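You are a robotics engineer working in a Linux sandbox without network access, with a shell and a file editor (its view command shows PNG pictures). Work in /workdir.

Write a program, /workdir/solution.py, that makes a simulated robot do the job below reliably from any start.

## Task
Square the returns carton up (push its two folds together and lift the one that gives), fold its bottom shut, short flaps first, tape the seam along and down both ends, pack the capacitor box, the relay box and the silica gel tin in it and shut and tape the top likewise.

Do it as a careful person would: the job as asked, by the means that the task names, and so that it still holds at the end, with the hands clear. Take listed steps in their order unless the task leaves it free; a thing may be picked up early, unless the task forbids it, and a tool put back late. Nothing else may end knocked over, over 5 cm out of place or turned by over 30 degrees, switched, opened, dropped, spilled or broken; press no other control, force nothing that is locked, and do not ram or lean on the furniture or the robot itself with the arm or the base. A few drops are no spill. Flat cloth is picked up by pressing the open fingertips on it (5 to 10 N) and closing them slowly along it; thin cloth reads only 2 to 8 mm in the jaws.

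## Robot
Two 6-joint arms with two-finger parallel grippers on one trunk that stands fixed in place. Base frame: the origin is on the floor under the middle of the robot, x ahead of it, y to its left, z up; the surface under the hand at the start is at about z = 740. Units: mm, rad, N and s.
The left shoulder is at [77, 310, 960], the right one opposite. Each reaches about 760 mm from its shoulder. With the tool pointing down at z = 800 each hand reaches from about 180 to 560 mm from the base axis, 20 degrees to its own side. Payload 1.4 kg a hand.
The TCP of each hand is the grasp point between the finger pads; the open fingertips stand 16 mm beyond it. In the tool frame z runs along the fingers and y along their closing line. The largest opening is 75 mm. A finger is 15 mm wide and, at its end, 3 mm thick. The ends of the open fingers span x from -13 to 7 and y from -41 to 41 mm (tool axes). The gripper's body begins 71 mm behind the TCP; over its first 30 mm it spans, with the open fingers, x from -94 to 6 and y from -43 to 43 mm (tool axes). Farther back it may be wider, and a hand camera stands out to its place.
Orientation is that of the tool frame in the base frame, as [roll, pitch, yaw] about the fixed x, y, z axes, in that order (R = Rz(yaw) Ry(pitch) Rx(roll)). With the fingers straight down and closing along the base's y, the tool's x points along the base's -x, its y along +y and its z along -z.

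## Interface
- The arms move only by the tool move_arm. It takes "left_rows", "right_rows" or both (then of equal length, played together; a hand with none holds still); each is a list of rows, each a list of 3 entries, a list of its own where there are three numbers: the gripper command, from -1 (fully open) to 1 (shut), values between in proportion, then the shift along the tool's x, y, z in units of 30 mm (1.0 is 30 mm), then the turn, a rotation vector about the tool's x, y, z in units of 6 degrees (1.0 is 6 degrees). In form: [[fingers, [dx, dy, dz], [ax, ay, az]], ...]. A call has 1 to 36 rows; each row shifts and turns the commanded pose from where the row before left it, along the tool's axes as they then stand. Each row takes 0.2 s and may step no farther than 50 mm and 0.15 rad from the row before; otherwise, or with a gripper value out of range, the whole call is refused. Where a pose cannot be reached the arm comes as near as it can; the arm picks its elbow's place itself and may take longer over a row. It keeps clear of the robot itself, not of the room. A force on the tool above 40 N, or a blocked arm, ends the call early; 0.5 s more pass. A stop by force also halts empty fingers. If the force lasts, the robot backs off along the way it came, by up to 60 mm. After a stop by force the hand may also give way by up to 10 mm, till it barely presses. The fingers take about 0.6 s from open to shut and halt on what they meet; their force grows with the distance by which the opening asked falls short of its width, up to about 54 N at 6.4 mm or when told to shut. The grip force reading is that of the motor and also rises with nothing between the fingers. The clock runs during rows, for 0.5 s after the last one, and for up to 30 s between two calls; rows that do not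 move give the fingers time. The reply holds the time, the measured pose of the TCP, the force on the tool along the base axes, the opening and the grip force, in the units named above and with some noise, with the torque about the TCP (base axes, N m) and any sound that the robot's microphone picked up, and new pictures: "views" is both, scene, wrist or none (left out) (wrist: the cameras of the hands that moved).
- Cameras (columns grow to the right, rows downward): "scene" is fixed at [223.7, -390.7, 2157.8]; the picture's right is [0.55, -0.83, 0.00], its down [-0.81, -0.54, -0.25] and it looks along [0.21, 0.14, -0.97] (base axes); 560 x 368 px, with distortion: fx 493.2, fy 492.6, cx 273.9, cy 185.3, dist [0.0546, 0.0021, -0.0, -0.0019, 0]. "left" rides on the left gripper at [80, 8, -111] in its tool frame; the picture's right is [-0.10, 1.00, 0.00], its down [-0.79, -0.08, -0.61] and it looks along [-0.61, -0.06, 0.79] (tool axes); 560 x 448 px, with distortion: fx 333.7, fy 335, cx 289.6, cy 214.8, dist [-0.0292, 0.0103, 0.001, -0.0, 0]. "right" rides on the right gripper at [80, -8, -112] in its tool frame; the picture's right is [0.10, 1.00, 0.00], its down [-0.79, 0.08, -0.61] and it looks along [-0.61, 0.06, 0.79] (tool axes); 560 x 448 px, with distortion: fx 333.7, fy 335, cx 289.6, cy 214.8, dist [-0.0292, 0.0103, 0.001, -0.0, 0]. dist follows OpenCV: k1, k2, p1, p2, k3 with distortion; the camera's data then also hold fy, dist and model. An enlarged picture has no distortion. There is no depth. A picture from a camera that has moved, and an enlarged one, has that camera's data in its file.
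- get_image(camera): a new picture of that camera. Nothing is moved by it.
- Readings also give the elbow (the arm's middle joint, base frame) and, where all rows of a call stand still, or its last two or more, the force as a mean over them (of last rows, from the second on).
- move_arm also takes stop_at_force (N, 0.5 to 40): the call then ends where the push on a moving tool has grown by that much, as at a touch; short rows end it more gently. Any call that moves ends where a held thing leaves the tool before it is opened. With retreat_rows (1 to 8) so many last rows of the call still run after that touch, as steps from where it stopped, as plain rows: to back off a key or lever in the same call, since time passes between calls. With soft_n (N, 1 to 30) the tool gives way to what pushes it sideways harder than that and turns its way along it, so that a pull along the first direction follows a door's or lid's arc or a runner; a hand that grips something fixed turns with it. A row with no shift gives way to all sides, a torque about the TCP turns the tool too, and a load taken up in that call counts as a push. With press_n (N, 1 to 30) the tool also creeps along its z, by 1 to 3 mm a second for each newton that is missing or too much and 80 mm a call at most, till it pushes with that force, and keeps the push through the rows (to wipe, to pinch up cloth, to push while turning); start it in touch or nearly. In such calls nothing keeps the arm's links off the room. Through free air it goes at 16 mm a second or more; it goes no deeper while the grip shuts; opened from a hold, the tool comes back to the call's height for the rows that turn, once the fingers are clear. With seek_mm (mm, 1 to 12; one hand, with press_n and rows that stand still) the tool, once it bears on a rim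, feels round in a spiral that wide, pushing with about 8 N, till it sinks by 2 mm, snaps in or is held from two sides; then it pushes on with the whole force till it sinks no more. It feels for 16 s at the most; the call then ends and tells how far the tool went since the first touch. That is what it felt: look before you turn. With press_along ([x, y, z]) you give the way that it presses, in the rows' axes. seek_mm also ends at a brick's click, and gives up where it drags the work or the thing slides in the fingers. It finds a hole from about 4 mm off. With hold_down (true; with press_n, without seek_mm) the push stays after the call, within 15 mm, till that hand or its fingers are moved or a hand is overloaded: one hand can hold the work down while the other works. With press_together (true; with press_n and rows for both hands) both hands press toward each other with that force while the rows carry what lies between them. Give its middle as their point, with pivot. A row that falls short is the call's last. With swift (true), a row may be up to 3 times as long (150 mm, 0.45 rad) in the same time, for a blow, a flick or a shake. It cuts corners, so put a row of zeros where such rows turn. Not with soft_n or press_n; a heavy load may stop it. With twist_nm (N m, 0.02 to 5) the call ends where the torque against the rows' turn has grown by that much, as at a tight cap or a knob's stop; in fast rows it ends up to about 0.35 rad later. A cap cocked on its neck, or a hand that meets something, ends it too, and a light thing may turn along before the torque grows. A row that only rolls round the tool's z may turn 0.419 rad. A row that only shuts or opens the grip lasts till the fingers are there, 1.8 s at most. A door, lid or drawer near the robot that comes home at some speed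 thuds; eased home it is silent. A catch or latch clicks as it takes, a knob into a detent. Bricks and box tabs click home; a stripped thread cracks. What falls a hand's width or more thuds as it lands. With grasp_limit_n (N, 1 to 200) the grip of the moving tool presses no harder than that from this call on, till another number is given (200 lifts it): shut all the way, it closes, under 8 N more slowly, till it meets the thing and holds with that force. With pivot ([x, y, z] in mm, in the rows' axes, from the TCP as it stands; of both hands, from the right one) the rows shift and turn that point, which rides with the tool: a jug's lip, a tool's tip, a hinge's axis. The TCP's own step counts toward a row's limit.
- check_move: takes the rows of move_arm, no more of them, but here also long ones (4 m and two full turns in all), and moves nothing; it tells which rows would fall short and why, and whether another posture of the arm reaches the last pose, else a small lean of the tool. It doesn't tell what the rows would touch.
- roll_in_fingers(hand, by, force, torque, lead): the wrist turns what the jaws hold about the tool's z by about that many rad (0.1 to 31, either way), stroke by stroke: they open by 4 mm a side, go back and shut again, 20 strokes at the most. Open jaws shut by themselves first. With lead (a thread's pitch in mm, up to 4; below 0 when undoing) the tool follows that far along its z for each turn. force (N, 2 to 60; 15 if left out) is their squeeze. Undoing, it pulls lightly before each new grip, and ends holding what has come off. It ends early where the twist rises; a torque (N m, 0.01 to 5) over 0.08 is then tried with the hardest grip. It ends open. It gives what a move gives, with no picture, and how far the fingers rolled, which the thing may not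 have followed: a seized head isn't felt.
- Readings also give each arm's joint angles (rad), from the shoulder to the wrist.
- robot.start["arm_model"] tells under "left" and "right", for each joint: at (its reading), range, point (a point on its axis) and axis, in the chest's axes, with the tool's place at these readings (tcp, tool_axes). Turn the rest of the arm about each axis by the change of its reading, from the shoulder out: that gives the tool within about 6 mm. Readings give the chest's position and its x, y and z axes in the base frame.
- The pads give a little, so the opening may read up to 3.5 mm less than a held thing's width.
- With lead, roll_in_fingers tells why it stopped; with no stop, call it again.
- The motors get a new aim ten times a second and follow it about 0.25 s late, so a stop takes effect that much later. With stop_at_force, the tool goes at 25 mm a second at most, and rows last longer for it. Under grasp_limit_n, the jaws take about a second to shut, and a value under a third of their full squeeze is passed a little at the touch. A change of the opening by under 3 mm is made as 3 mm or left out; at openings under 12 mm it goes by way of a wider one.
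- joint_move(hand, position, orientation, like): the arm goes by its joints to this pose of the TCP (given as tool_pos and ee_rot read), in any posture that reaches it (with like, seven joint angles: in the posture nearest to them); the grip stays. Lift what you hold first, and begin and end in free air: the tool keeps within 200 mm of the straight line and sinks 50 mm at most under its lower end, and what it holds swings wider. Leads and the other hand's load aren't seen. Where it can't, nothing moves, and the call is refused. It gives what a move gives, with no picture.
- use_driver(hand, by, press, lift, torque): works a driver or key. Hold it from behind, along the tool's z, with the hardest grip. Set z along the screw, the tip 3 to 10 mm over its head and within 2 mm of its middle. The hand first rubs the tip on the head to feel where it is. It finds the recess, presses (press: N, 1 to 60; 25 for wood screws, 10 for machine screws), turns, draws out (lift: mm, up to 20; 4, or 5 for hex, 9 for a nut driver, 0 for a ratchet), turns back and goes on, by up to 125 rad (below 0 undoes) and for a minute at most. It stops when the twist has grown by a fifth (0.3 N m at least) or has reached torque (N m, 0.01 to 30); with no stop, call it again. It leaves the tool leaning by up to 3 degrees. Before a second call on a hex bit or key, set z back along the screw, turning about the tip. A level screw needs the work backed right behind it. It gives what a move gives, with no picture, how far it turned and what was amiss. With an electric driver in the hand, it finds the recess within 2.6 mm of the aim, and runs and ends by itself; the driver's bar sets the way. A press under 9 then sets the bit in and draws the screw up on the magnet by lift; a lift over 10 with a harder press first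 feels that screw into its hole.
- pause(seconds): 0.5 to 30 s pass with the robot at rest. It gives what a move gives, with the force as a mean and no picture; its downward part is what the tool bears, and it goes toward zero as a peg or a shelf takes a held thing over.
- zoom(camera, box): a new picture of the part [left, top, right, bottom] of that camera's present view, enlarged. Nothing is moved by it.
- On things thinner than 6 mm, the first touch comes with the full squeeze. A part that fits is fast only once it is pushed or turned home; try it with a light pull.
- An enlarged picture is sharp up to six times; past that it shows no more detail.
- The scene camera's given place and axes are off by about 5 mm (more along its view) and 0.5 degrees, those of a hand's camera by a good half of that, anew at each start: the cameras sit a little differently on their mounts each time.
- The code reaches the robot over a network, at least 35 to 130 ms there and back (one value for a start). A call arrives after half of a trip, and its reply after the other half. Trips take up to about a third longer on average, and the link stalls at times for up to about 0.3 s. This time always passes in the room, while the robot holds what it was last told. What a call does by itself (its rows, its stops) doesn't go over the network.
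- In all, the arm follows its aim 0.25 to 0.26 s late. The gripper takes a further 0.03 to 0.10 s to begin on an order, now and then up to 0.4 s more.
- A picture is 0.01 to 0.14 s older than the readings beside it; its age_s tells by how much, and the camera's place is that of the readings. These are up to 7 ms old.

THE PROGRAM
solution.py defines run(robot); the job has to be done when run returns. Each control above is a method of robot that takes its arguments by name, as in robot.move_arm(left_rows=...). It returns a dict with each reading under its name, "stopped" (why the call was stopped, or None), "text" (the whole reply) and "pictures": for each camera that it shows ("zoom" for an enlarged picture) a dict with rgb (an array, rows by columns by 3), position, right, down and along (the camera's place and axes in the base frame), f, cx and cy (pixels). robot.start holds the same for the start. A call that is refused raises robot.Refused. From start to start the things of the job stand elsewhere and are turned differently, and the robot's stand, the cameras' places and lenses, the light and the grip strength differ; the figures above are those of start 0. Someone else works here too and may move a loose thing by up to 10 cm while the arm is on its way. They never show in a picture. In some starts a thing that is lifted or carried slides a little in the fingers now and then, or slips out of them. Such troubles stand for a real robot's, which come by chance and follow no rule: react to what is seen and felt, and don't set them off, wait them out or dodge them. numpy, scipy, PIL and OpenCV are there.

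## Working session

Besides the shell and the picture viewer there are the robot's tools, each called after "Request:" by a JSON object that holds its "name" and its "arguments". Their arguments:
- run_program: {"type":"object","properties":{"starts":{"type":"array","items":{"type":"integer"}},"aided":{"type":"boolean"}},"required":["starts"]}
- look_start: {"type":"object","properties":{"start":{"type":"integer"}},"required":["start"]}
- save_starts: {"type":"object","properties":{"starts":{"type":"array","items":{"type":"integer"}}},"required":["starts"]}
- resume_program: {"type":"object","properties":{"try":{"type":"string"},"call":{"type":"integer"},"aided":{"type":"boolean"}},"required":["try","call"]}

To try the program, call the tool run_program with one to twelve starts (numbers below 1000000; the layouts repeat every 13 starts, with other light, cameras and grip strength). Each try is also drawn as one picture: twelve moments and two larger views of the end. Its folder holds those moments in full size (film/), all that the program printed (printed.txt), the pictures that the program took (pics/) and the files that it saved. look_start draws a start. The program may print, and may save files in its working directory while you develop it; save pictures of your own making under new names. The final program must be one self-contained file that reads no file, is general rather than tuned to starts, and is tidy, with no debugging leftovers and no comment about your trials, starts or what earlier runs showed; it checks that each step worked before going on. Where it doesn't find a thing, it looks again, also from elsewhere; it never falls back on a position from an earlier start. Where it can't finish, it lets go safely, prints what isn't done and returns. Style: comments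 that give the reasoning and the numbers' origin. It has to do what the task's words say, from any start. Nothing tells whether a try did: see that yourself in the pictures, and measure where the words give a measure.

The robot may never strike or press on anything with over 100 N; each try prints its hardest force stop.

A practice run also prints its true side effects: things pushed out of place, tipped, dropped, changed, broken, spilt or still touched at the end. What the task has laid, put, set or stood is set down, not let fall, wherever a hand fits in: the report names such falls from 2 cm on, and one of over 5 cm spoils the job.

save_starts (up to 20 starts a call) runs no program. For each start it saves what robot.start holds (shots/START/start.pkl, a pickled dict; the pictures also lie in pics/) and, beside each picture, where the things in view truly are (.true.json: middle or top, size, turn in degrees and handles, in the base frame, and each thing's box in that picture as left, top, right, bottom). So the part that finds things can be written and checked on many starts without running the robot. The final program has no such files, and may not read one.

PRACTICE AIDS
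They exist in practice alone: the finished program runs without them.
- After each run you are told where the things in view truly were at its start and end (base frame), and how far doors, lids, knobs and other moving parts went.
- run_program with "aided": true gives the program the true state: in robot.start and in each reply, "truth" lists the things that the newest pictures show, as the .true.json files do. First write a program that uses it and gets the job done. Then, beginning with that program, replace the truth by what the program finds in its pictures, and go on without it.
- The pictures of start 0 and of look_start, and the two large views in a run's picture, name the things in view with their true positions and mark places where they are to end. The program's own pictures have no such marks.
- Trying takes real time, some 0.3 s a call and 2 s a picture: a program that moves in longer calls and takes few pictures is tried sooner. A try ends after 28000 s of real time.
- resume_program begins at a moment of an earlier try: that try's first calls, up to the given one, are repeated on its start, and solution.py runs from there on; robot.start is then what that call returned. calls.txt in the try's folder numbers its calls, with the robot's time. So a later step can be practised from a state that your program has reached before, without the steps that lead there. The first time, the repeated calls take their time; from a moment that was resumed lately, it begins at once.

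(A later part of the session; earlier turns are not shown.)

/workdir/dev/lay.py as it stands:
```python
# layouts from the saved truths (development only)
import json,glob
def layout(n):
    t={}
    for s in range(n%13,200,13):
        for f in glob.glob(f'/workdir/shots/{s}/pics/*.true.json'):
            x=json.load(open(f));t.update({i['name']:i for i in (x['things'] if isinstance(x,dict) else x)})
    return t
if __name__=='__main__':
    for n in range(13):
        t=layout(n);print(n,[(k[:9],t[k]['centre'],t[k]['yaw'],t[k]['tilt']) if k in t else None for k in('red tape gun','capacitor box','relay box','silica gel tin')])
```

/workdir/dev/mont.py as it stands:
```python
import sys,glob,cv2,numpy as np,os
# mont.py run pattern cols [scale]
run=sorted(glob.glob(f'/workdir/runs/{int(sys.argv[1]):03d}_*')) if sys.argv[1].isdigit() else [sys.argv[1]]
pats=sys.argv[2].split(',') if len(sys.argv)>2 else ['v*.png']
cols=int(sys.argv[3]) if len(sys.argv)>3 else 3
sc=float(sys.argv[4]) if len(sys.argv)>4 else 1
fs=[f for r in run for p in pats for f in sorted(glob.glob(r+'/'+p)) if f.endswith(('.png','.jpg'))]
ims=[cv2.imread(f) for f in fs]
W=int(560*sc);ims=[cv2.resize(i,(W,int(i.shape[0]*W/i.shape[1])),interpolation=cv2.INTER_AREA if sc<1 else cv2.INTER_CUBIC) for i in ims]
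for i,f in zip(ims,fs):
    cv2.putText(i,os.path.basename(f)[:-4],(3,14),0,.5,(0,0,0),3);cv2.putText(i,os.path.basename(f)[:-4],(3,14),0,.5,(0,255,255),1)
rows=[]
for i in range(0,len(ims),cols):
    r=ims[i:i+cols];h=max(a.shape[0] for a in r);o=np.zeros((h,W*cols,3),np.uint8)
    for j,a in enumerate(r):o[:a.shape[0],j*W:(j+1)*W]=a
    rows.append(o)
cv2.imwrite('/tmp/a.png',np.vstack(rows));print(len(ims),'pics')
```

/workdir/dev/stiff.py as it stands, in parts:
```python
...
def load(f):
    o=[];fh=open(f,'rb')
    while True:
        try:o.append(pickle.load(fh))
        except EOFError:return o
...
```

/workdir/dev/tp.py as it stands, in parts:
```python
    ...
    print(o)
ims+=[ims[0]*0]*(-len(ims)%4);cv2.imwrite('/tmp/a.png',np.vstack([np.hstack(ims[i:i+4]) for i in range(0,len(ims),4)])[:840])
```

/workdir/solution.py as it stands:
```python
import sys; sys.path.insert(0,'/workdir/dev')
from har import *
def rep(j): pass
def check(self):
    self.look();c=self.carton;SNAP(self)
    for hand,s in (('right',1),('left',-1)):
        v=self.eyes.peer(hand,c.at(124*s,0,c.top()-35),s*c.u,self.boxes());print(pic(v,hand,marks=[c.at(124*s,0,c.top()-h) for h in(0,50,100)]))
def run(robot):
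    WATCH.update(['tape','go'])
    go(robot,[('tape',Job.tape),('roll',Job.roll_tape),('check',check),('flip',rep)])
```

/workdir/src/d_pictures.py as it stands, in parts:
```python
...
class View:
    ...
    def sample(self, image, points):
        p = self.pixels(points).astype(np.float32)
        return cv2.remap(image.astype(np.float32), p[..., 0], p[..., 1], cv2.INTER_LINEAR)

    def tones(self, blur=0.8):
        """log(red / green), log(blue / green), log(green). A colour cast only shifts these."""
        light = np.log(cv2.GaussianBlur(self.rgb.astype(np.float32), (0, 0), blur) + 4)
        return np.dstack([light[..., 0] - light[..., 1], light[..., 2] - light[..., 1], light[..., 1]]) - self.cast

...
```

```bash
cd /workdir; for r in 041 042 043 044 045 046 047 048 049; do echo "#### $r"; wc -l runs/${r}_start6/solution.py; head -c 300 runs/${r}_start6/solution.py; done; cat dev/gn.py | head -50
```

```text
#### 041
19 runs/041_start6/solution.py
import sys; sys.path.insert(0,'/workdir/dev')
from up import *
def run(robot):
    quiet()
    a=resumed(robot,'039_start6');U=Up(a,mock=(442,-37,-84))
    F=(0,80,0,80)
    a.travel({'right':(vec(380,-400,980),down(20,25))},U.boxes(F),{'right':1})
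    takeflap(a,U,1,F)
    U=At(445,-140,0);a.move({#### 042
9 runs/042_start6/solution.py
import sys; sys.path.insert(0,'/workdir/dev')
from gn import *
def run(robot):
    quiet()
    a=resumed(robot,'041_start6');U=Up(a,mock=(451,-148,-85))
    roof(a,U);U=Up(a,mock=(451,-148,-85));W=U.boxes((90,90,90,90))
    g=fetch(a,W)
    a.travel({'right':gunpose(g,U,170,150,12)},W);one(a,'at wal#### 043
18 runs/043_start6/solution.py
import sys; sys.path.insert(0,'/workdir/dev')
from gn import *
def run(robot):
    quiet()
    a=resumed(robot,'042_start6');U=Up(a,mock=(451,-148,-85))
    g=grasp(-60,0,1);carry(a,g)
    def loc(p):d=p-U.O;return np.array([d@U.u,d@U.v,d[2]])
    def go(pts,tag,step=6):
        ok=a.move(*[{'right'#### 044
16 runs/044_start6/solution.py
import sys; sys.path.insert(0,'/workdir/dev')
from gn import *
def run(robot):
    quiet()
    a=resumed(robot,'042_start6');U=Up(a,mock=(451,-148,-85))
    g=grasp(-60,0,1);carry(a,g);r=Roll(a,U,g);r.off[1]=6;go=r.go
    go([(160,135,10,0,0)],'free')
    go([(132,135,10,0,0)],'near')
    go([(132,1#### 045
13 runs/045_start6/solution.py
import sys; sys.path.insert(0,'/workdir/dev')
from gn import *
def run(robot):
    quiet()
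    a=resumed(robot,'044_start6');U=Up(a,mock=(451,-148,-85))
    g=grasp(-60,0,1);carry(a,g);r=Roll(a,U,g);r.off[1]=6;go=r.go
    a.move({'left':roofpose(U,260,-150)},step=10);state(a,'left off')
    go([(10,#### 046
21 runs/046_start6/solution.py
import sys; sys.path.insert(0,'/workdir/dev')
from gn import *
def run(robot):
    quiet()
    a=resumed(robot,'044_start6');U=Up(a,mock=(451,-148,-85))
    g=grasp(-60,0,1);carry(a,g);r=Roll(a,U,g);r.off[1]=4;go=r.go
    a.move({'left':roofpose(U,250,-160)},step=10);state(a,'left off')
    a.travel#### 047
19 runs/047_start6/solution.py
import sys; sys.path.insert(0,'/workdir/dev')
from gn import *
def run(robot):
    quiet()
    a=resumed(robot,'044_start6');U=Up(a,mock=(451,-148,-85))
    g=grasp(-60,0,1);carry(a,g);r=Roll(a,U,g);r.off[1]=4;go=r.go
    a.move({'left':roofpose(U,250,-160)},step=10);state(a,'left off')
    a.travel#### 048
19 runs/048_start6/solution.py
import sys; sys.path.insert(0,'/workdir/dev')
from gn import *
def run(robot):
    quiet()
    a=resumed(robot,'044_start6');U=Up(a,mock=(451,-148,-85))
    g=grasp(-60,0,1);carry(a,g);r=Roll(a,U,g);r.off[1]=0;go=r.go
    a.move({'left':roofpose(U,250,-160)},step=10);state(a,'left off')
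    a.travel#### 049
16 runs/049_start6/solution.py
import sys; sys.path.insert(0,'/workdir/dev')
from gn import *
def run(robot):
    quiet()
    a=resumed(robot,'044_start6');U=Up(a,mock=(451,-148,-85))
    g=grasp(-60,0,1);carry(a,g);r=Roll(a,U,g);r.off[1]=-2;go=r.go
    a.move({'left':roofpose(U,250,-160)},step=10);state(a,'left off')
    a.travefrom up import *
ROLLER=vec(138,-48,0)
GB=vec([-135,-17,0,22],[-100,-17,0,20],[29,0,0,62],[100,-15,0,30],[138,-44,0,27])
def gunR(t,psi):
    gx=-(np.cos(psi*DEG)*Z+np.sin(psi*DEG)*t);gy=-(np.cos(psi*DEG)*t-np.sin(psi*DEG)*Z);return np.c_[gx,gy,np.cross(gx,gy)]
def grasp(gx,lam,flip):
    z=vec(np.sin(lam*DEG),0,-np.cos(lam*DEG));y=-Y if flip else Y;return vec(gx,-17,0),np.c_[np.cross(y,z),y,z]
def gunbox(G,yaw):
    M=turn(Z,yaw*DEG);return [box(G+M@vec(60,0,0),(190,125,58),M),box(G+M@vec(-90,-17,0),(130,24,40),M)]
def carry(a,g):a.load['right']=np.c_[(GB[:,:3]-g[0])@g[1],GB[:,3]]
def roofpose(U,z,uu=-95,f=0,lean=62):
    return tip('left',down(U.yaw-90,lean),U.P(uu,0,z),-f*Z) if f else tip('left',down(U.yaw-90,lean),U.P(uu,0,z))
def roof(a,U,hz=187):
    a.travel({'left':roofpose(U,hz+85)},U.boxes((47,88,47,88)),{'left':-1})
    a.move({'left':roofpose(U,hz+45)},{'left':roofpose(U,hz+20,f=6)},{'left':roofpose(U,hz+6,f=16)},step=6,settle=2);one(a,'roof',['left']);state(a)
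def fetch(a,W,G=vec(496,-468,769),yaw=-12,y2=55):
    h='right';g=grasp(-55,0,0)
    def at(G,yaw,dz=0):M=turn(Z,yaw*DEG);return G+M@g[0]+dz*Z,M@g[1]
    a.travel({h:at(G,yaw,70)},W+gunbox(G,yaw),{h:-.6})
    a.move({h:at(G,yaw,-2)},step=15);a.fingers({h:1},4,grasp_limit_n=200);one(a,'grip',[h])
    a.move({h:at(G,yaw,20)},*[{h:at(G,y,20)} for y in np.linspace(yaw,y2,6)],{h:at(G,y2,0)},step=10)
    a.fingers({h:-.6});a.move({h:at(G,y2,70)})
    t=truth(a).get('red tape gun');print(t)
    G=vec(*t['centre']) if t and not MOCK else G+vec(1,8,0)
    g=grasp(-60,0,1)
    a.travel({h:at(G,y2,70)},W+gunbox(G,y2))
    a.move({h:at(G,y2,-4)},step=15);a.fingers({h:1},4);one(a,'grip',[h])
    a.move({h:at(G,y2,50)},step=8);carry(a,g);state(a,gun=True)
    return g
def gunpose(g,U,uu,z,psi,F=0*X,vv=0):
    R=gunR(-U.u,psi)@g[1];pt=(ROLLER-g[0])@g[1]
    return place('right',R,pt,U.P(uu,vv,z),F)
def roller(a,g):return a.point('right',(ROLLER-g[0])@g[1])
def trueroller(a,U):
    t=truth(a).get('red tape gun');return t and {k:t[k] for k in t if k not in('name','size','box')}
class Roll:
    def __init__(s,a,U,g):s.a,s.U,s.g=a,U,g;s.off=np.zeros(3)
    def loc(s):d=roller(s.a,s.g)-s.U.O;return np.array([d@s.U.u,d@s.U.v,d[2]])
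    def go(s,pts,tag,step=6,**k):
        a,U=s.a,s.U
        ok=a.move(*[{'right':gunpose(s.g,U,uu+s.off[0],z+s.off[2],psi,-fu*U.u-fz*Z,s.off[1])} for uu,z,psi,fu,fz in pts],step=step,settle=2,**k)
        one(a,tag);print('    roller',s.loc());return state(a)
    def fix(s,uu,z,psi):
        s.go([(uu,z,psi,0,0)],'free');s.off+=vec(uu,0,z)-s.loc();s.go([(uu,z,psi,0,0)],'fixed')
def gunpose(g,U,uu,z,psi,F=0*X,vv=0):
    R=gunR(-U.u,psi)@g[1];pt=(ROLLER-g[0])@g[1];w=U.P(uu,vv,z);p=w-R@pt
    q=inverse('right',p,R)[0];pts,ax=forward('right',q)[2:]
    L=[(w,F),(p+R@((vec(15,-8,0)-g[0])@g[1]),4*Z),(p+R@vec(-44,0,-70),4*Z)]
    tq=sum(np.array([np.cross(a,(x-o)/1000)@f for a,o in zip(ax,pts)]) for x,f in L)
    return forward('right',q+tq/STIFFNESS)[:2]
```

```bash
cd /workdir; for r in 033 034 035 036 037 038 039 040 050; do echo "#### $r"; cat runs/${r}_start6/solution.py | cut -c1-220 | head -30; done 2>/dev/null | head -170
```

```text
#### 033
import sys; sys.path.insert(0,'/workdir/dev')
from sq import *
def run(robot):
    quiet()
    a=Arms(robot)
    pop(a,(-12,12)[variant()%2])
#### 034
import sys; sys.path.insert(0,'/workdir/dev')
from sq import *
def run(robot):
    quiet()
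    a=resumed(robot,'033_start6')
    C,yaw=frame(a);u,v,P=axes(C,yaw)
    a.move({'right':a.shifted('right',20*u+20*Z)},step=4);state(a,'r off')
    a.move({'left':a.shifted('left',-40*u+10*Z)},step=5);state(a,'l off')
    for i in range(3):robot.pause(seconds=2);state(a,'wait')
    look(a,P(0,0,100),500)
#### 035
import sys; sys.path.insert(0,'/workdir/dev')
from sq import *
def run(robot):
    quiet()
    a=resumed(robot,'034_start6')
    standup(a)
#### 036
import sys; sys.path.insert(0,'/workdir/dev')
from up import *
def run(robot):
    quiet()
    a=resumed(robot,'035_start6');U=Up(a);print(U.O,U.yaw)
    W=U.boxes((0,0,0,0),U.th);R={}
    for h in HANDS:
        s=-SIDE[h]
        R[h],m=a.best_turn(h,cands(U.yaw,[s*k for k in(90,75,60,45,30)],(20,30,40,50)),[short(U,h,al) for al in(-20,30,60,90,115)],U.boxes((0,115,0,115))+[box(U.P(-s*200,0,400),(400,600,400),np.c_[U.u,U.v,Z])],grip=1,eno
    a.travel({h:tip(h,R[h],short(U,h,0,62,30)) for h in HANDS},W,{h:1 for h in HANDS})
    def go(als,off=4):
        a.move(*[{h:tip(h,R[h],short(U,h,al,62,off)) for h in HANDS} for al in als],step=8);one(a,als[-1]);state(a)
    go([0]);go([10,20,30]);go([40,50,60]);go([70,80,90]);look(a,U.P(0,0,180),400)
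    go([80,70,60,50,40,30,20,10,0]);robot.pause(seconds=3);state(a)
    go(range(10,91,10));robot.pause(seconds=12);go([80,70,60,50,40,30,20,10,0])
    go(range(10,101,10));go([110,120]);go([130,140]);look(a,U.P(0,0,180),400);go(range(130,19,-10))
    robot.pause(seconds=3);state(a);look(a,U.P(0,0,180),400)
#### 037
import sys; sys.path.insert(0,'/workdir/dev')
from sq import *
def run(robot):
    quiet()
    a=resumed(robot,'033_start6')
    C,yaw=frame(a);u,v,P=axes(C,yaw)
    robot.pause(seconds=28);state(a)
    a.move({'right':a.shifted('right',40*Z)},step=5);state(a,'off')
    a.move({'right':a.shifted('right',20*u+20*Z)},step=4);state(a,'r off')
    a.move({'left':a.shifted('left',-40*u+10*Z)},step=5);state(a,'l off')
    for i in range(2):robot.pause(seconds=10);state(a,'wait')
#### 038
import sys; sys.path.insert(0,'/workdir/dev')
from sq import *
from up import *
def run(robot):
    quiet()
    a=resumed(robot,'033_start6')
    C,yaw=frame(a);u,v,P=axes(C,yaw)
    for i in range(3):robot.pause(seconds=30)
    a.move({'right':a.shifted('right',40*Z)},{'right':a.shifted('right',20*u+60*Z)},step=5);state(a,'r off')
    a.move({'left':a.shifted('left',-40*u+10*Z)},step=5);state(a,'l off')
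    standup(a,inc1=68,vend=35)
    U=Up(a);print(U.O,U.yaw)
    go=shorts(a,U)
    go(range(120,19,-10),10);robot.pause(seconds=2);state(a);look(a,U.P(0,0,180),400)
#### 039
import sys; sys.path.insert(0,'/workdir/dev')
from up import *
def run(robot):
    quiet()
    a=resumed(robot,'038_start6');U=Up(a,mock=(442,-37,-84))
    robot.pause(seconds=20)
    a.move({h:a.shifted(h,45*Z) for h in HANDS},{h:a.shifted(h,110*Z-SIDE[h]*20*U.u) for h in HANDS},step=8);state(a)
    longs(a,Up(a,mock=(442,-37,-84)))
#### 040
import sys; sys.path.insert(0,'/workdir/dev')
from up import *
def run(robot):
    quiet()
    a=resumed(robot,'039_start6')
    longs(a,Up(a,mock=(442,-37,-84)))
#### 050
```

```bash
cd /workdir; for r in 022 023 024 025 026 027 028 029 030 031 032; do d=$(ls -d runs/${r}_start* | head -1); echo "#### $d: $(grep -c . $d/solution.py) $(grep -il 'flip\|capacitor' $d/solution.py)"; done; grep -il 'flip\|capacitor' runs/*/solution.py
```

```text
#### runs/022_start12: 50 
#### runs/023_start5: 50 
#### runs/024_start5: 18 
#### runs/025_start5: 8 
#### runs/026_start6: 8 
#### runs/027_start6: 7 
#### runs/028_start6: 7 
#### runs/029_start6: 7 
#### runs/030_start6: 6 
#### runs/031_start6: 6 
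#### runs/032_start6: 6 
runs/051_start14/solution.py
runs/051_start15/solution.py
runs/051_start17/solution.py
runs/051_start20/solution.py
runs/051_start22/solution.py
runs/051_start23/solution.py
runs/051_start25/solution.py
runs/051_start26/solution.py
runs/051_start29/solution.py
runs/051_start6/solution.py
runs/061_start6/solution.py
runs/062_start6/solution.py
runs/063_start6/solution.py
```

```bash
cd /workdir; for r in 014 015 016 017 018 019 020 021; do d=$(ls -d runs/${r}_start* | head -1); echo "#### $d"; cat $d/solution.py | cut -c1-200 | tail -n +2 | head -32; done 2>/dev/null | head -190
```

```text
#### runs/014_start6
from lib import *
def run(robot):
    quiet()
    g=resumed(robot,12)
    C,yaw=A(484,1,740),5
    u=Rz((yaw-90)*D)@X;v=np.cross(Z,u)
    P=lambda a,b,c:C+a*u+b*v+c*Z
    RL=down(yaw,5,-33);RR=down(yaw,10,-13)
    PT=A(-3,5,7)
    def arc(a,f):
        c=A(117+167*np.cos(a*D),3+167*np.sin(a*D));d=unit(c-A(-120,0));c=c+d*3
        return at('right',RR,PT,P(c[0],0,c[1]),-f*(d[0]*u+d[1]*Z))
    g.go(right=[arc(80,3),arc(90,1)],hold=1,step=12);state(g)
    RF=tool(Rz(-30*D)@A(1,0,-.3),x=Rz(-30*D)@-Y)
    g.go(left=tip(P(-150,-20,110),RL),hold=0)
    g.jgo(left=tip(P(-150,-110,110),RF));one(g,'pre');state(g)
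    def fl(a):
        return tip(P(-118+60*np.sin(a*D)-6*np.cos(a*D),-51-60*np.cos(a*D)-6*np.sin(a*D),90),RF)
    for top in (30,60,90,110,130):
        g.go(left=[fl(a) for a in range(0,top+1,10)],step=15,hold=2);one(g,top,['left']);state(g,'bent')
        if top==90:g.look(P(0,0,50),450,'s');g.pic('left','l')
        g.go(left=[fl(a) for a in range(top,-11,-10)],step=15,hold=1);state(g,'free')
    robot.pause(seconds=10);state(g,'later')
    g.look(P(0,0,50),450,'s');g.pic('left','l')
#### runs/015_start6
from lib import *
def run(robot):
    quiet()
    g=resumed(robot,12)
    C,yaw=A(484,1,740),5
    u=Rz((yaw-90)*D)@X;v=np.cross(Z,u)
    P=lambda a,b,c:C+a*u+b*v+c*Z
    RL=down(yaw,5,-33);RR=down(yaw,10,-13)
    PT=A(-3,5,7)
    def arc(a,f):
        c=A(117+167*np.cos(a*D),3+167*np.sin(a*D));d=unit(c-A(-120,0));c=c+d*3
        return at('right',RR,PT,P(c[0],0,c[1]),-f*(d[0]*u+d[1]*Z))
    g.go(right=[arc(80,3),arc(90,1)],hold=1,step=12);state(g)
    E=A(-11,0,16)
    SL=lambda f:sq('left',yaw,75,f+5);SR=lambda f:sq('right',yaw,75,f-5)
    g.play({'right':oline(g,'right',[(P(124,0,160),down(yaw,15,10)),(P(124,0,150),down(yaw+20,30,20)),(P(122,0,90),SR(75))],E)});one(g,'r');state(g)
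    g.play({'left':oline(g,'left',[(P(-128,0,30),RL),(P(-123,0,85),SL(75))],E)});one(g,'l');state(g)
    g.play({'left':oline(g,'left',[(P(-123,0,85),SL(75),-1)],E)*3,'right':oline(g,'right',[(P(123,0,85),SR(75),-1)],E)*3});one(g,'open');state(g)
    g.play({h:[g.cmd[h]+(-1,)]*4 for h in H},press_n=5,press_together=True);one(g,'press');state(g)
    g.look(P(0,0,50),450,'s')
    def turn(h,a,z):
        p,R=c0[h];M=rot(-u,a*D);return (P(0,0,z)+M@(p-P(0,0,85)),M@R,-1)
    c0=dict(g.cmd)
    path=[(0,100)]+[(a,max(85*np.cos(a*D)+136*np.sin(a*D)+12,0)) for a in range(5,91,5)]
    g.play({h:[turn(h,a,z) for a,z in path] for h in H},press_n=5,press_together=True);one(g,'turned');state(g)
    g.play({h:[turn(h,90,z) for z in (144,140,137,137)] for h in H},press_n=5,press_together=True);one(g,'down');state(g)
    g.look(P(0,0,100),450,'s')
    g.go(**{h:(g.cmd[h][0]-SIDE[h]*u*50,None) for h in H},step=8,hold=2);one(g,'free');state(g)
    robot.pause(seconds=5);state(g)
    g.look(P(0,0,100),450,'s')
#### runs/016_start6
from lib import *
def run(robot):
    quiet()
    g=Rig(robot)
    P=A(430,-120,950)
    for i,(yaw,gr) in enumerate(((-10,1),(80,1),(80,-1))):
        R=down(yaw)
        cp,cR=campose('left',P+A(0,0,70),A(.25,-1,0),380,minz=800)
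        g.jgo(right=(P,R,gr),left=(cp,cR,-1),hold=3)
        c=g.pic('left','l');g.look(P+A(0,0,70),260,'z','left')
#### runs/017_start6
from lib import *
import lib
def run(robot):
    quiet();lib.GUN=True
    g=Rig(robot)
    G=A(496,-468,769);M=Rz(-12*D)
    gp,gR=grasp(-55,0,0)
    W=lambda G,M,dz=0:(G+M@gp+dz*Z,M@gR)
    g.jgo(right=W(G,M,100));g.pic('right','r')
    g.go(right=W(G,M,-2),hold=1,step=15);g.grip('right',1);one(g,'grip',['right']);state(g)
    g.go(right=W(G,M,25),hold=2,step=8);one(g,'lift',['right']);state(g);g.pic('right','r')
    M2=Rz(55*D)
    g.go(right=[W(G,Rz(a*D),25) for a in range(-5,56,10)]+[W(G,M2,0)],hold=2,step=10);one(g,'down',['right']);state(g)
    g.grip('right',-1);g.go(right=W(G,M2,90),step=20)
    g.jgo(right=(A(350,-500,950),down(-40)));g.look(G,350,'s')
    t=T(g.truth,'red tape gun');print(t)
    if t:G=A(*t['centre']);M2=Rz(t['yaw']*D)
    gp,gR=grasp(-60,0,1)
    g.jgo(right=W(G,M2,100));g.go(right=W(G,M2,-4),hold=1,step=15);g.grip('right',1);one(g,'grip',['right'])
    g.go(right=W(G,M2,60),hold=2,step=8);one(g,'lift',['right']);state(g)
    g.go(right=W(G,M2,230),step=25)
    def at_(P,psi):
        M=gunR(Y,psi);return W(P-M@ROLLER,M)
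    P=A(500,-250,860)
    g.jgo(right=at_(P,40),left=campose('left',P+A(0,0,20),A(0.2,-1,0),300,minz=800),hold=3);g.say('up');state(g)
    g.pic('left','l');g.look(P+A(0,0,10),120,'lz','left');g.look(P+A(0,0,80),350,'s');g.pic('right','r')
#### runs/018_start6
from lib import *
import lib
def run(robot):
    quiet();lib.GUN=True
    g=Rig(robot)
    gp,gR=grasp(-60,0,1);gp=gp+A(0,0,-4)
    def at_(P,psi):
        M=gunR(Y,psi);return (P+M@(gp-ROLLER),M@gR)
    def rol():
        p,R=g.pose('right');M=R@gR.T;return p+M@(ROLLER-gp)
    RL=down(-30,25)
    sync(g,'left',*tip(A(480,70,860),RL))
    sync(g,'right',*at_(A(505,-270,810),40));one(g,'pre');print(rol())
    g.go(left=tip(A(480,70,740),RL,1),step=10,hold=1)
    g.go(right=at_(A(505,-270,755),40),step=5,stop_at_force=4);one(g,'touch');print(rol());state(g)
    z=rol()[2]
    g.look(A(505,-270,760),150,'s')
    sync_=lambda:None
    for y in (-270,-250,-220,-170):
        g.go(right=at_(A(505,y,z-4),40),step=8,hold=2);one(g,y);print(rol());state(g)
        g.look(A(505,-250,760),200,'s')
    print(tapes(g))
    g.go(right=at_(A(505,-140,z+40),40),step=8,hold=2);one(g,'up');print(rol());state(g)
    g.look(A(505,-220,760),200,'s')
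#### runs/019_start6
from lib import *
import lib
def run(robot):
    quiet();lib.GUN=True
    g=Rig(robot)
    gp,gR=grasp(-60,0,1);gp=gp+A(0,0,-4)
    def at_(P,psi,f=0):
        M=gunR(Y,psi);w=(P+M@(gp-ROLLER),M@gR)
        w=push('right',w,4*Z,P+M@(A(10,0,0)-ROLLER))
        return push('right',w,-f*Z,P)
    def rol():
        p,R=g.pose('right');M=R@gR.T;return p+M@(ROLLER-gp)
    P=A(505,-240,768)
    sync(g,'left',*campose('left',P,A(.6,-.8,-.2),300,minz=775))
    sync(g,'right',*at_(A(505,-270,800),40));one(g,'pre',['right']);print(rol())
    g.look(A(505,-270,800),110,'l','left')
    g.go(right=at_(A(505,-270,768),40),step=5,hold=1)
    for y,f in ((-270,12),(-250,12),(-210,12),(-170,20)):
        g.go(right=at_(A(505,y,768),40,f),step=8,hold=2);one(g,y,['right']);print(rol());state(g)
        g.look(A(505,y-10,770),110,'l','left')
    g.go(right=at_(A(505,-140,810),40),step=8,hold=2);one(g,'up',['right']);print(rol());state(g)
    g.look(A(505,-220,760),200,'s')
#### runs/020_start6
from lib import *
import lib
def run(robot):
    quiet();lib.GUN=True
    g=Rig(robot)
    gp,gR=grasp(-60,0,1);gp=gp+A(0,0,-4)
    def at_(P,psi,f=0):
        M=gunR(Y,psi);w=(P+M@(gp-ROLLER),M@gR)
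        w=push('right',w,4*Z,P+M@(A(10,0,0)-ROLLER))
        return push('right',w,-f*Z,P)
    def rol():
        p,R=g.pose('right');M=R@gR.T;return p+M@(ROLLER-gp)
    P=A(505,-240,768)
    sync(g,'left',*campose('left',P,A(.1,-1,-.15),430,minz=800))
    sync(g,'right',*at_(A(505,-270,800),40));one(g,'pre',['right']);print(rol())
    g.look(A(505,-270,800),110,'l','left')
    g.go(right=at_(A(505,-270,768),40),step=5,hold=1)
    for y,f in ((-270,12),(-250,12),(-210,12),(-170,20)):
        g.go(right=at_(A(505,y,768),40,f),step=8,hold=2);one(g,y,['right']);print(rol());state(g)
        g.look(A(505,y-10,770),110,'l','left')
    g.go(right=at_(A(505,-140,810),40),step=8,hold=2);one(g,'up',['right']);print(rol());state(g)
    g.look(A(505,-220,760),200,'s')
#### runs/021_start6
from lib import *
def run(robot):
    quiet()
    g=resumed(robot,12)
    C,yaw=A(484,1,740),5
    u=Rz((yaw-90)*D)@X;v=np.cross(Z,u)
    P=lambda a,b,c:C+a*u+b*v+c*Z
    RL=down(yaw,5,-33)
    PT=A(-3,4,7)
    def arc(a,R,dz=0):
        c=A(118+168*np.cos(a*D),3+168*np.sin(a*D))
        return at('right',R,PT,P(c[0]+1,0,c[1]+dz))
    g.go(right=[arc(78,down(yaw,20,-22),-1),arc(86,down(yaw,35,-38),-2)],hold=1,step=12);one(g,'corner');state(g)
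    RT=down(-50,35)
    g.go(left=tip(P(-150,0,60),RL),step=20,hold=1);state(g)
    g.jgo(left=[tip(P(-170,0,200),RT),tip(P(-80,0,200),RT)])
    g.go(left=[tip(P(-80,0,172),RT),push('left',tip(P(-80,0,170),RT),-10*Z)],step=8,hold=1);one(g,'roof');state(g)
    RF=ori(-15,80,-90)
    g.go(right=tip(P(170,0,215),down(yaw,35,-20)),step=20,hold=1);state(g)
    fl=lambda a:tip(P(118-68*np.sin(a*D)+6*np.cos(a*D),-51-68*np.cos(a*D)-6*np.sin(a*D),85),RF)
    g.jgo(right=[tip(P(230,-140,160),down(0,60)),tip(P(175,-130,100),RF)]);one(g,'pre');state(g)
    g.go(right=tip(P(135,-119,85),RF),step=15)
    for top in (30,60,90,115):
        g.go(right=[fl(a) for a in range(0,top+1,5)],step=15,hold=2);one(g,top,['right']);state(g,'bent')
```

```bash
cd /workdir; grep -a "short\|T \|snap\|==" runs/062_start6/out.txt | cut -c1-190 | head -36; grep -a "roll(X\|go((1" runs/062_start6/solution.py | head; ls runs/062_start6 runs/063_start6
```

```text
== tape call=127 t=436
   T  KBF=47 [ 375 -228  876] y39 t90 mid=[ 444. -175.] FBF=47 LBF=88 LW=89 RBF=88
   T  KBF=47 [ 375 -228  876] y39 t90 mid=[ 444. -175.] LBF=88 LW=89 gun[ 268. -247. -158.] y51 t3 RBF=88
   T  KBF=47 [ 375 -228  876] y39 t90 mid=[ 444. -175.] LBF=88 LW=89 gun[ 270. -247. -160.] y49 t0 RBF=88
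   T  KBF=47 [ 375 -228  876] y39 t90 mid=[ 444. -175.] FBF=47 LBF=88 LW=89 RBF=88
   T  KBF=89 [ 375 -228  876] y39 t90 mid=[ 444. -175.] FBF=90 LBF=90 LW=89 RBF=90
== roll call=161 t=520
   T  KBF=90 [ 375 -228  876] y39 t90 mid=[ 444. -175.] FBF=90 LBF=90 LW=89 gun[238.   3.  62.] y123 t91 RBF=90
   T  KBF=90 [ 375 -228  876] y39 t90 mid=[ 444. -175.] FBF=90 LBF=90 LW=89 gun[211. -12.  61.] y112 t93 RBF=90
   T  KBF=90 [ 366 -216  876] y40 t90 mid=[ 434. -162.] FBF=90 LBF=90 LW=89 gun[202. -13.  61.] y118 t93 RBF=90
   T  KBF=90 [ 366 -216  876] y40 t90 mid=[ 434. -162.] FBF=90 LBF=90 LW=89 gun[202. -11.  59.] y117 t93 RBF=90
   snap v036_scene
   T  KBF=90 [ 366 -216  876] y40 t90 mid=[ 434. -162.] FBF=90 LBF=90 LW=89 gun[202.  -9.  66.] y117 t93 RBF=90
   T  KBF=90 [ 366 -216  876] y40 t90 mid=[ 434. -162.] FBF=90 LBF=90 LW=89 gun[202.  -9.  77.] y117 t93 RBF=90
   T  KBF=90 [ 366 -216  876] y40 t90 mid=[ 434. -162.] FBF=90 LBF=90 LW=89 gun[202.  -9.  88.] y116 t93 RBF=90
   T  KBF=90 [ 366 -216  876] y40 t90 mid=[ 434. -162.] FBF=90 LBF=90 LW=89 gun[203. -10.  98.] y116 t93 RBF=90
   T  KBF=90 [ 366 -216  876] y40 t90 mid=[ 434. -162.] FBF=90 LBF=90 LW=89 gun[203. -10. 110.] y116 t93 RBF=90
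   T  KBF=90 [ 366 -216  876] y40 t90 mid=[ 434. -162.] FBF=90 LBF=90 LW=89 gun[203. -10. 122.] y116 t93 RBF=90
   T  KBF=90 [ 366 -216  876] y40 t90 mid=[ 434. -161.] FBF=90 LBF=90 LW=89 gun[170. -22. 128.] y-122 t89 RBF=90
   T  KBF=90 [ 366 -216  876] y40 t90 mid=[ 434. -161.] FBF=90 LBF=90 LW=89 gun[170. -22. 114.] y-116 t89 RBF=90
   T  KBF=90 [ 366 -216  876] y40 t90 mid=[ 434. -161.] FBF=90 LBF=90 LW=89 gun[146.  -9. 123.] y-60 t89 RBF=90
   T  KBF=90 [ 345 -189  876] y41 t90 mid=[ 412. -134.] FBF=90 LBF=90 LW=88 gun[110.  -6. 123.] y-60 t88 RBF=90
   T  KBF=90 [ 325 -167  876] y41 t90 mid=[ 393. -113.] FBF=90 LBF=90 LW=88 gun[ 80.  -7. 122.] y-61 t88 RBF=90
   T  KBF=90 [ 308 -148  876] y41 t90 mid=[376. -94.] FBF=90 LBF=90 LW=88 gun[ 55.  -9. 122.] y-63 t88 RBF=90
   snap v037_scene
   T  KBF=90 [ 300 -104  876] y43 t90 mid=[366. -47.] FBF=53 LBF=90 LW=88 gun[ 11. -13. 115.] y-69 t86 RBF=90
   T  KBF=90 [ 300 -104  876] y43 t90 mid=[366. -47.] FBF=55 LBF=90 LW=88 gun[-17.  -9. 116.] y-63 t85 RBF=90
   T  KBF=90 [ 300 -104  876] y43 t90 mid=[366. -47.] FBF=58 LBF=90 LW=88 gun[-51.  -8. 123.] y-60 t86 RBF=90
   T  KBF=90 [295 -84 876] y38 t90 mid=[366. -33.] FBF=54 LBF=90 LW=88 gun[-94.  -5. 122.] y-60 t85 RBF=90
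   T  KBF=90 [289 -47 876] y28 t90 mid=[367.  -9.] FBF=55 LBF=90 LW=88 gun[-140.   -3.  115.] y-59 t84 RBF=90
   T  KBF=90 [285 -15 876] y20 t90 mid=[368.  12.] FBF=51 LBF=90 LW=88 gun[-181.    4.  116.] y-56 t86 RBF=90
   snap v038_scene
   T  KBF=90 [283   4 876] y16 t90 mid=[368.  25.] FBF=49 LBF=90 LW=88 gun[-196.    6.  117.] y-56 t87 RBF=90
   T  KBF=90 [282  14 876] y14 t90 mid=[367.  32.] FBF=48 LBF=90 LW=88 gun[-203.    6.  118.] y-57 t87 RBF=90
   T  KBF=90 [278  22 876] y12 t90 mid=[364.  37.] FBF=47 LBF=90 LW=88 gun[-211.    6.  119.] y-57 t87 RBF=90
   T  KBF=90 [275  30 876] y10 t90 mid=[361.  42.] FBF=46 LBF=90 LTF=6 LW=88 gun[-221.    5.  120.] y-57 t87 RBF=90
runs/062_start6:
calls.txt
ck_check.pkl
ck_flip.pkl
ck_roll.pkl
film
film.png
log.pkl
out.txt
pics
printed.txt
solution.py
v029_fit.jpg
v029_fit.pkl
v030_fit.jpg
v030_fit.pkl
v031_fit.jpg
v031_fit.pkl
v032_fit.jpg
v032_fit.pkl
v033_fit.jpg
v033_fit.pkl
v034_fit.jpg
v034_fit.pkl
v035_tip.jpg
v035_tip.pkl
v036_scene.jpg
v036_scene.pkl
v037_scene.jpg
v037_scene.pkl
v038_scene.jpg
v038_scene.pkl
v039_scene.jpg
v039_scene.pkl
v040_fit.jpg
v040_fit.pkl
v041_scene.jpg
v041_scene.pkl
v042_right.jpg
v042_right.pkl
v043_left.jpg
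v043_left.pkl

runs/063_start6:
calls.txt
ck_check.pkl
ck_flip.pkl
ck_roll.pkl
film
film.png
log.pkl
out.txt
pics
printed.txt
solution.py
v029_fit.jpg
v029_fit.pkl
v030_fit.jpg
v030_fit.pkl
v031_fit.jpg
v031_fit.pkl
v032_fit.jpg
v032_fit.pkl
v033_fit.jpg
v033_fit.pkl
v034_fit.jpg
v034_fit.pkl
v035_tip.jpg
v035_tip.pkl
v036_scene.jpg
v036_scene.pkl
v037_scene.jpg
v037_scene.pkl
v038_scene.jpg
v038_scene.pkl
v039_fit.jpg
v039_fit.pkl
v040_scene.jpg
v040_scene.pkl
v041_right.jpg
v041_right.pkl
v042_left.jpg
v042_left.pkl
```

View /workdir/runs/063_start6/film.png

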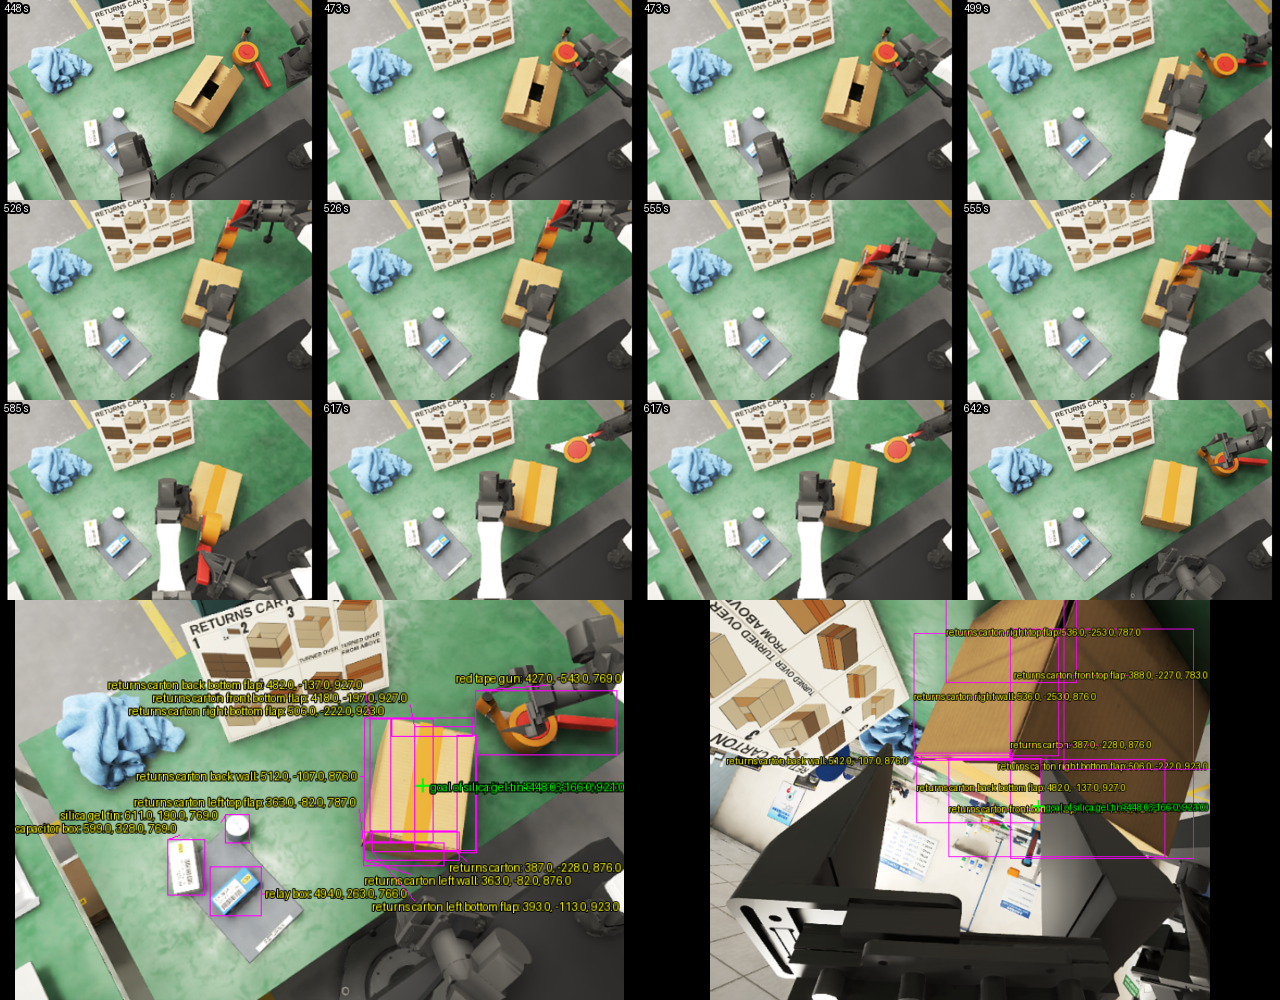

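```bash
cd /workdir; grep -av "   T " runs/062_start6/out.txt | sed -n '/== roll/,$p' | cut -c1-170 | head -40
cat > /tmp/t.py <<'E'
import sys;sys.path.insert(0,'/workdir/dev')
from har import *
for f,c,s in (('062_start6/v042_right',None,1),('062_start6/v043_left',None,-1),('063_start6/v041_right',None,1),('063_start6/v042_left',None,-1)):
    v=pickle.load(open(f'/workdir/runs/{f}.pkl','rb'));j=pickle.load(open(f'/workdir/runs/{f.split("/")[0]}/ck_flip.pkl','rb'))[0];c=j.carton
    P=np.array([[c.at(124*s,a,c.top()-h) for a in np.arange(-110,110.)] for h in np.arange(-30,130.)])
    im=v.sample(v.rgb,P);t=v.sample(v.tones(),P)
    cv2.imwrite(f'/tmp/w_{f[:3]}{s}.png',cv2.resize(np.hstack([im[:,:,::-1],np.repeat(np.clip((t[...,1:2]-t[...,:1])*-150,0,255),3,2)]).astype(np.uint8),None,fx=1.3,fy=1.3))
    print(f,[np.round(np.median(t[45:70,a:a+20],(0,1)),2).tolist() for a in (45,100,155)])
import glob
ims=[cv2.imread(f) for f in sorted(glob.glob('/tmp/w_0*.png'))]
cv2.imwrite('/tmp/a.png',np.vstack([np.hstack(ims[:2]),np.hstack(ims[2:])]))
E
export OMP_NUM_THREADS=1 OPENBLAS_NUM_THREADS=1; python3 /tmp/t.py
```

```text
== roll call=161 t=520
       [172 -66  -8] at [170.  -1. -60.] F [ 1.  0. -4.] trim [0. 0. 0.] err [0. 0. 0.] 0
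   fit v034_fit C(446,-169,y38,p90,s88) 0.045
       [136 -66  -8] at [138.  -2. -63.] F [ 7. -0.  1.] trim [ 2. -8. -6.] err [  0. -10.   0.] 0
       [136 -66  -8] at [120.  -4. -59.] F [ 4. -0. -1.] trim [ 2. -8. -6.] err [  2. -10.   0.] 0
       [136 -66  -8] at [120.  -1. -62.] F [ 3. -1.  2.] trim [ 2. -5. -9.] err [  2. -10.   0.] 0
   snap v036_scene
       [136 -55  -8] at [120.   1. -54.] F [ 4.  1. -0.] trim [  2.  -4. -11.] err [  2. -10.   0.] 0
   | heard: rip
       [136 -44  -8] at [120.   1. -43.] F [ 4. -0. -1.] trim [  2.  -5. -12.] err [  2. -10.   0.] 1
   | heard: rip
       [136 -33  -8] at [121.   0. -32.] F [ 3.  0. -1.] trim [  2.  -6. -12.] err [  2. -10.   0.] 2
       [136 -22  -8] at [120.  -0. -21.] F [3. 0. 0.] trim [  2.  -6. -13.] err [  2. -10.   0.] 2
   | heard: rip
       [136 -11  -8] at [120.   0. -10.] F [ 4.  1. -0.] trim [  2.  -6. -13.] err [  2. -10.   0.] 3
       [136   0  -8] at [120.   0.   2.] F [ 2. -1. -0.] trim [  2.  -6. -14.] err [  2. -10.   0.] 3
       [114  12   2] at [122. -18.  -3.] F [4. 2. 1.] trim [ 2. -6. -6.] err [  2. -10.   0.] 3
       [114  12   2] at [123. -19.  -5.] F [ 2. -0.  1.] trim [ 2. -6. -6.] err [  2. -10. -12.] 3
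   | heard: rip
       [95 12  8] at [117.  -2.   0.] F [ 4. -2. -2.] trim [-2.  9. -6.] err [  2. -10. -12.] 4
       [70 12  8] at [81.  2.  1.] F [5. 1. 0.] trim [-13.  11.  -6.] err [  2. -10. -12.] 4
       [45 12  8] at [50.  1.  0.] F [5. 2. 2.] trim [-19.  10.  -6.] err [  2. -10. -12.] 4
       [25 12  8] at [24. -1.  0.] F [5. 1. 1.] trim [-21.   9.  -6.] err [  2. -10. -12.] 4
   snap v037_scene
  roll_tape:548 t=559 | l [ 411 -126  957] e=[ 3 -4  3] F=[-2  3  0]
  roll_tape:549 t=563 | l [ 411 -126  956] e=[ 2 -3  3] F=[-1  3  1]
  roll_tape:550 t=567 | l [450 -67 931] e=[ -1 -18  28] F=[-2  3 17]
       [ 0. 12. 12.] at [-18.  -8.  -6.] F [4. 1. 2.] trim [-21.  10.  -6.] err [  2. -10. -12.] 4
       [-25.  12.  21.] at [-24.  -6.  -6.] F [6. 1. 3.] trim [-12.  17.  -6.] err [  2. -10. -12.] 4
       [-50.  12.  30.] at [-30.  -8.   3.] F [ 8. -0.  4.] trim [-13.  21.  -6.] err [  2. -10. -12.] 4
       [-72.  12.  38.] at [-51. -11.   9.] F [ 9. -2.  4.] trim [-22.  27.  -6.] err [  2. -10. -12.] 4
       [-94.  12.  46.] at [-79. -15.  10.] F [10. -0.  6.] trim [-30.  30.  -6.] err [  2. -10. -12.] 4
       [-112.   12.   52.] at [-106.   -5.   17.] F [ 6. -3.  7.] trim [-30.  30.  -6.] err [  2. -10. -12.] 4
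   snap v038_scene
       [-128   12   52] at [-123.   -2.   18.] F [ 9. -1.  6.] trim [-30.  30.  -6.] err [  2. -10. -12.] 4
       [-138   12   52] at [-131.   -2.   18.] F [11. -3.  7.] trim [-30.  30.  -6.] err [  2. -10. -12.] 4
WARN arms 2
       [-148   12   52] at [-140.   -3.   19.] F [11. -4.  5.] trim [-30.  30.  -6.] err [  2. -10. -12.] 4
WARN arms -1
       [-158   12   52] at [-149.   -3.   20.] F [11. -3.  4.] trim [-30.  30.  -6.] err [  2. -10. -12.] 4
062_start6/v042_right [[0.3499999940395355, -0.5199999809265137, 4.619999885559082], [0.6000000238418579, -1.0099999904632568, 4.510000228881836], [0.3400000035762787, -0.5299999713897705, 4.730000019073486]]
062_start6/v043_left [[0.33000001311302185, -0.5099999904632568, 4.769999980926514], [0.25, -0.5299999713897705, 5.019999980926514], [0.25, -0.5299999713897705, 5.039999961853027]]
063_start6/v041_right [[0.2800000011920929, -0.5400000214576721, 4.909999847412109], [0.2800000011920929, -0.5400000214576721, 4.900000095367432], [0.27000001072883606, -0.5400000214576721, 4.909999847412109]]
063_start6/v042_left [[0.33000001311302185, -0.5, 4.570000171661377], [0.6299999952316284, -1.149999976158142, 4.369999885559082], [0.33000001311302185, -0.5099999904632568, 4.690000057220459]]
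```

View /tmp/a.png

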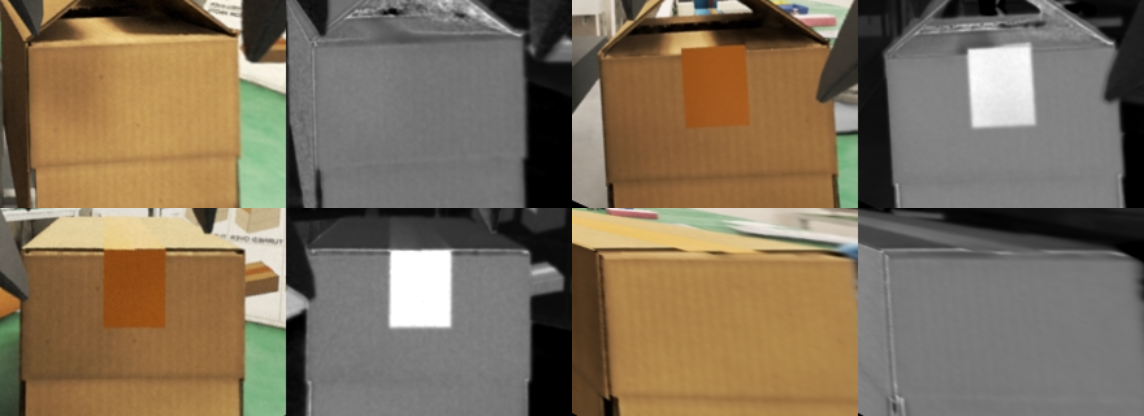

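```bash
cd /workdir; grep -a "fit \|look\|==" runs/060_start6/out.txt | cut -c1-120; python3 dev/mont.py 60 'v02*_fit.jpg,v01[5-9]_fit.jpg' 5 0.5
```

```text
== fold call=59 t=201
   fit v016_fit C(413,-177,y14,p90,s71) 0.107
  look t=201 C(413,-177,y14,p90,s71)
   fit v017_fit C(413,-178,y14,p90,s71) 0.121
   fit v018_fit C(444,-162,y16,p90,s88) 0.135
  look t=282 C(444,-162,y16,p90,s88)
== flaps call=75 t=282
   fit v019_fit C(444,-162,y16,p90,s88) 0.154
   fit v020_fit C(446,-159,y16,p90,s90) 0.077
  look t=330 C(446,-159,y16,p90,s90)
   fit v021_fit C(445,-160,y16,p90,s90) 0.069
   fit v022_fit C(457,-160,y22,p90,s90) 0.190
   fit v023_fit C(457,-159,y23,p90,s90) 0.128
   fit v024_fit C(456,-158,y22,p90,s92) 0.181
  look t=385 C(456,-158,y22,p90,s92)
   fit v025_fit C(456,-157,y22,p90,s92) 0.205
   fit v026_fit C(461,-158,y23,p90,s90) 0.221
   fit v027_fit C(461,-158,y23,p90,s91) 0.160
   fit v028_fit C(461,-159,y23,p90,s88) 0.210
  look t=436 C(461,-159,y23,p90,s88)
== tape call=127 t=436
13 pics
```

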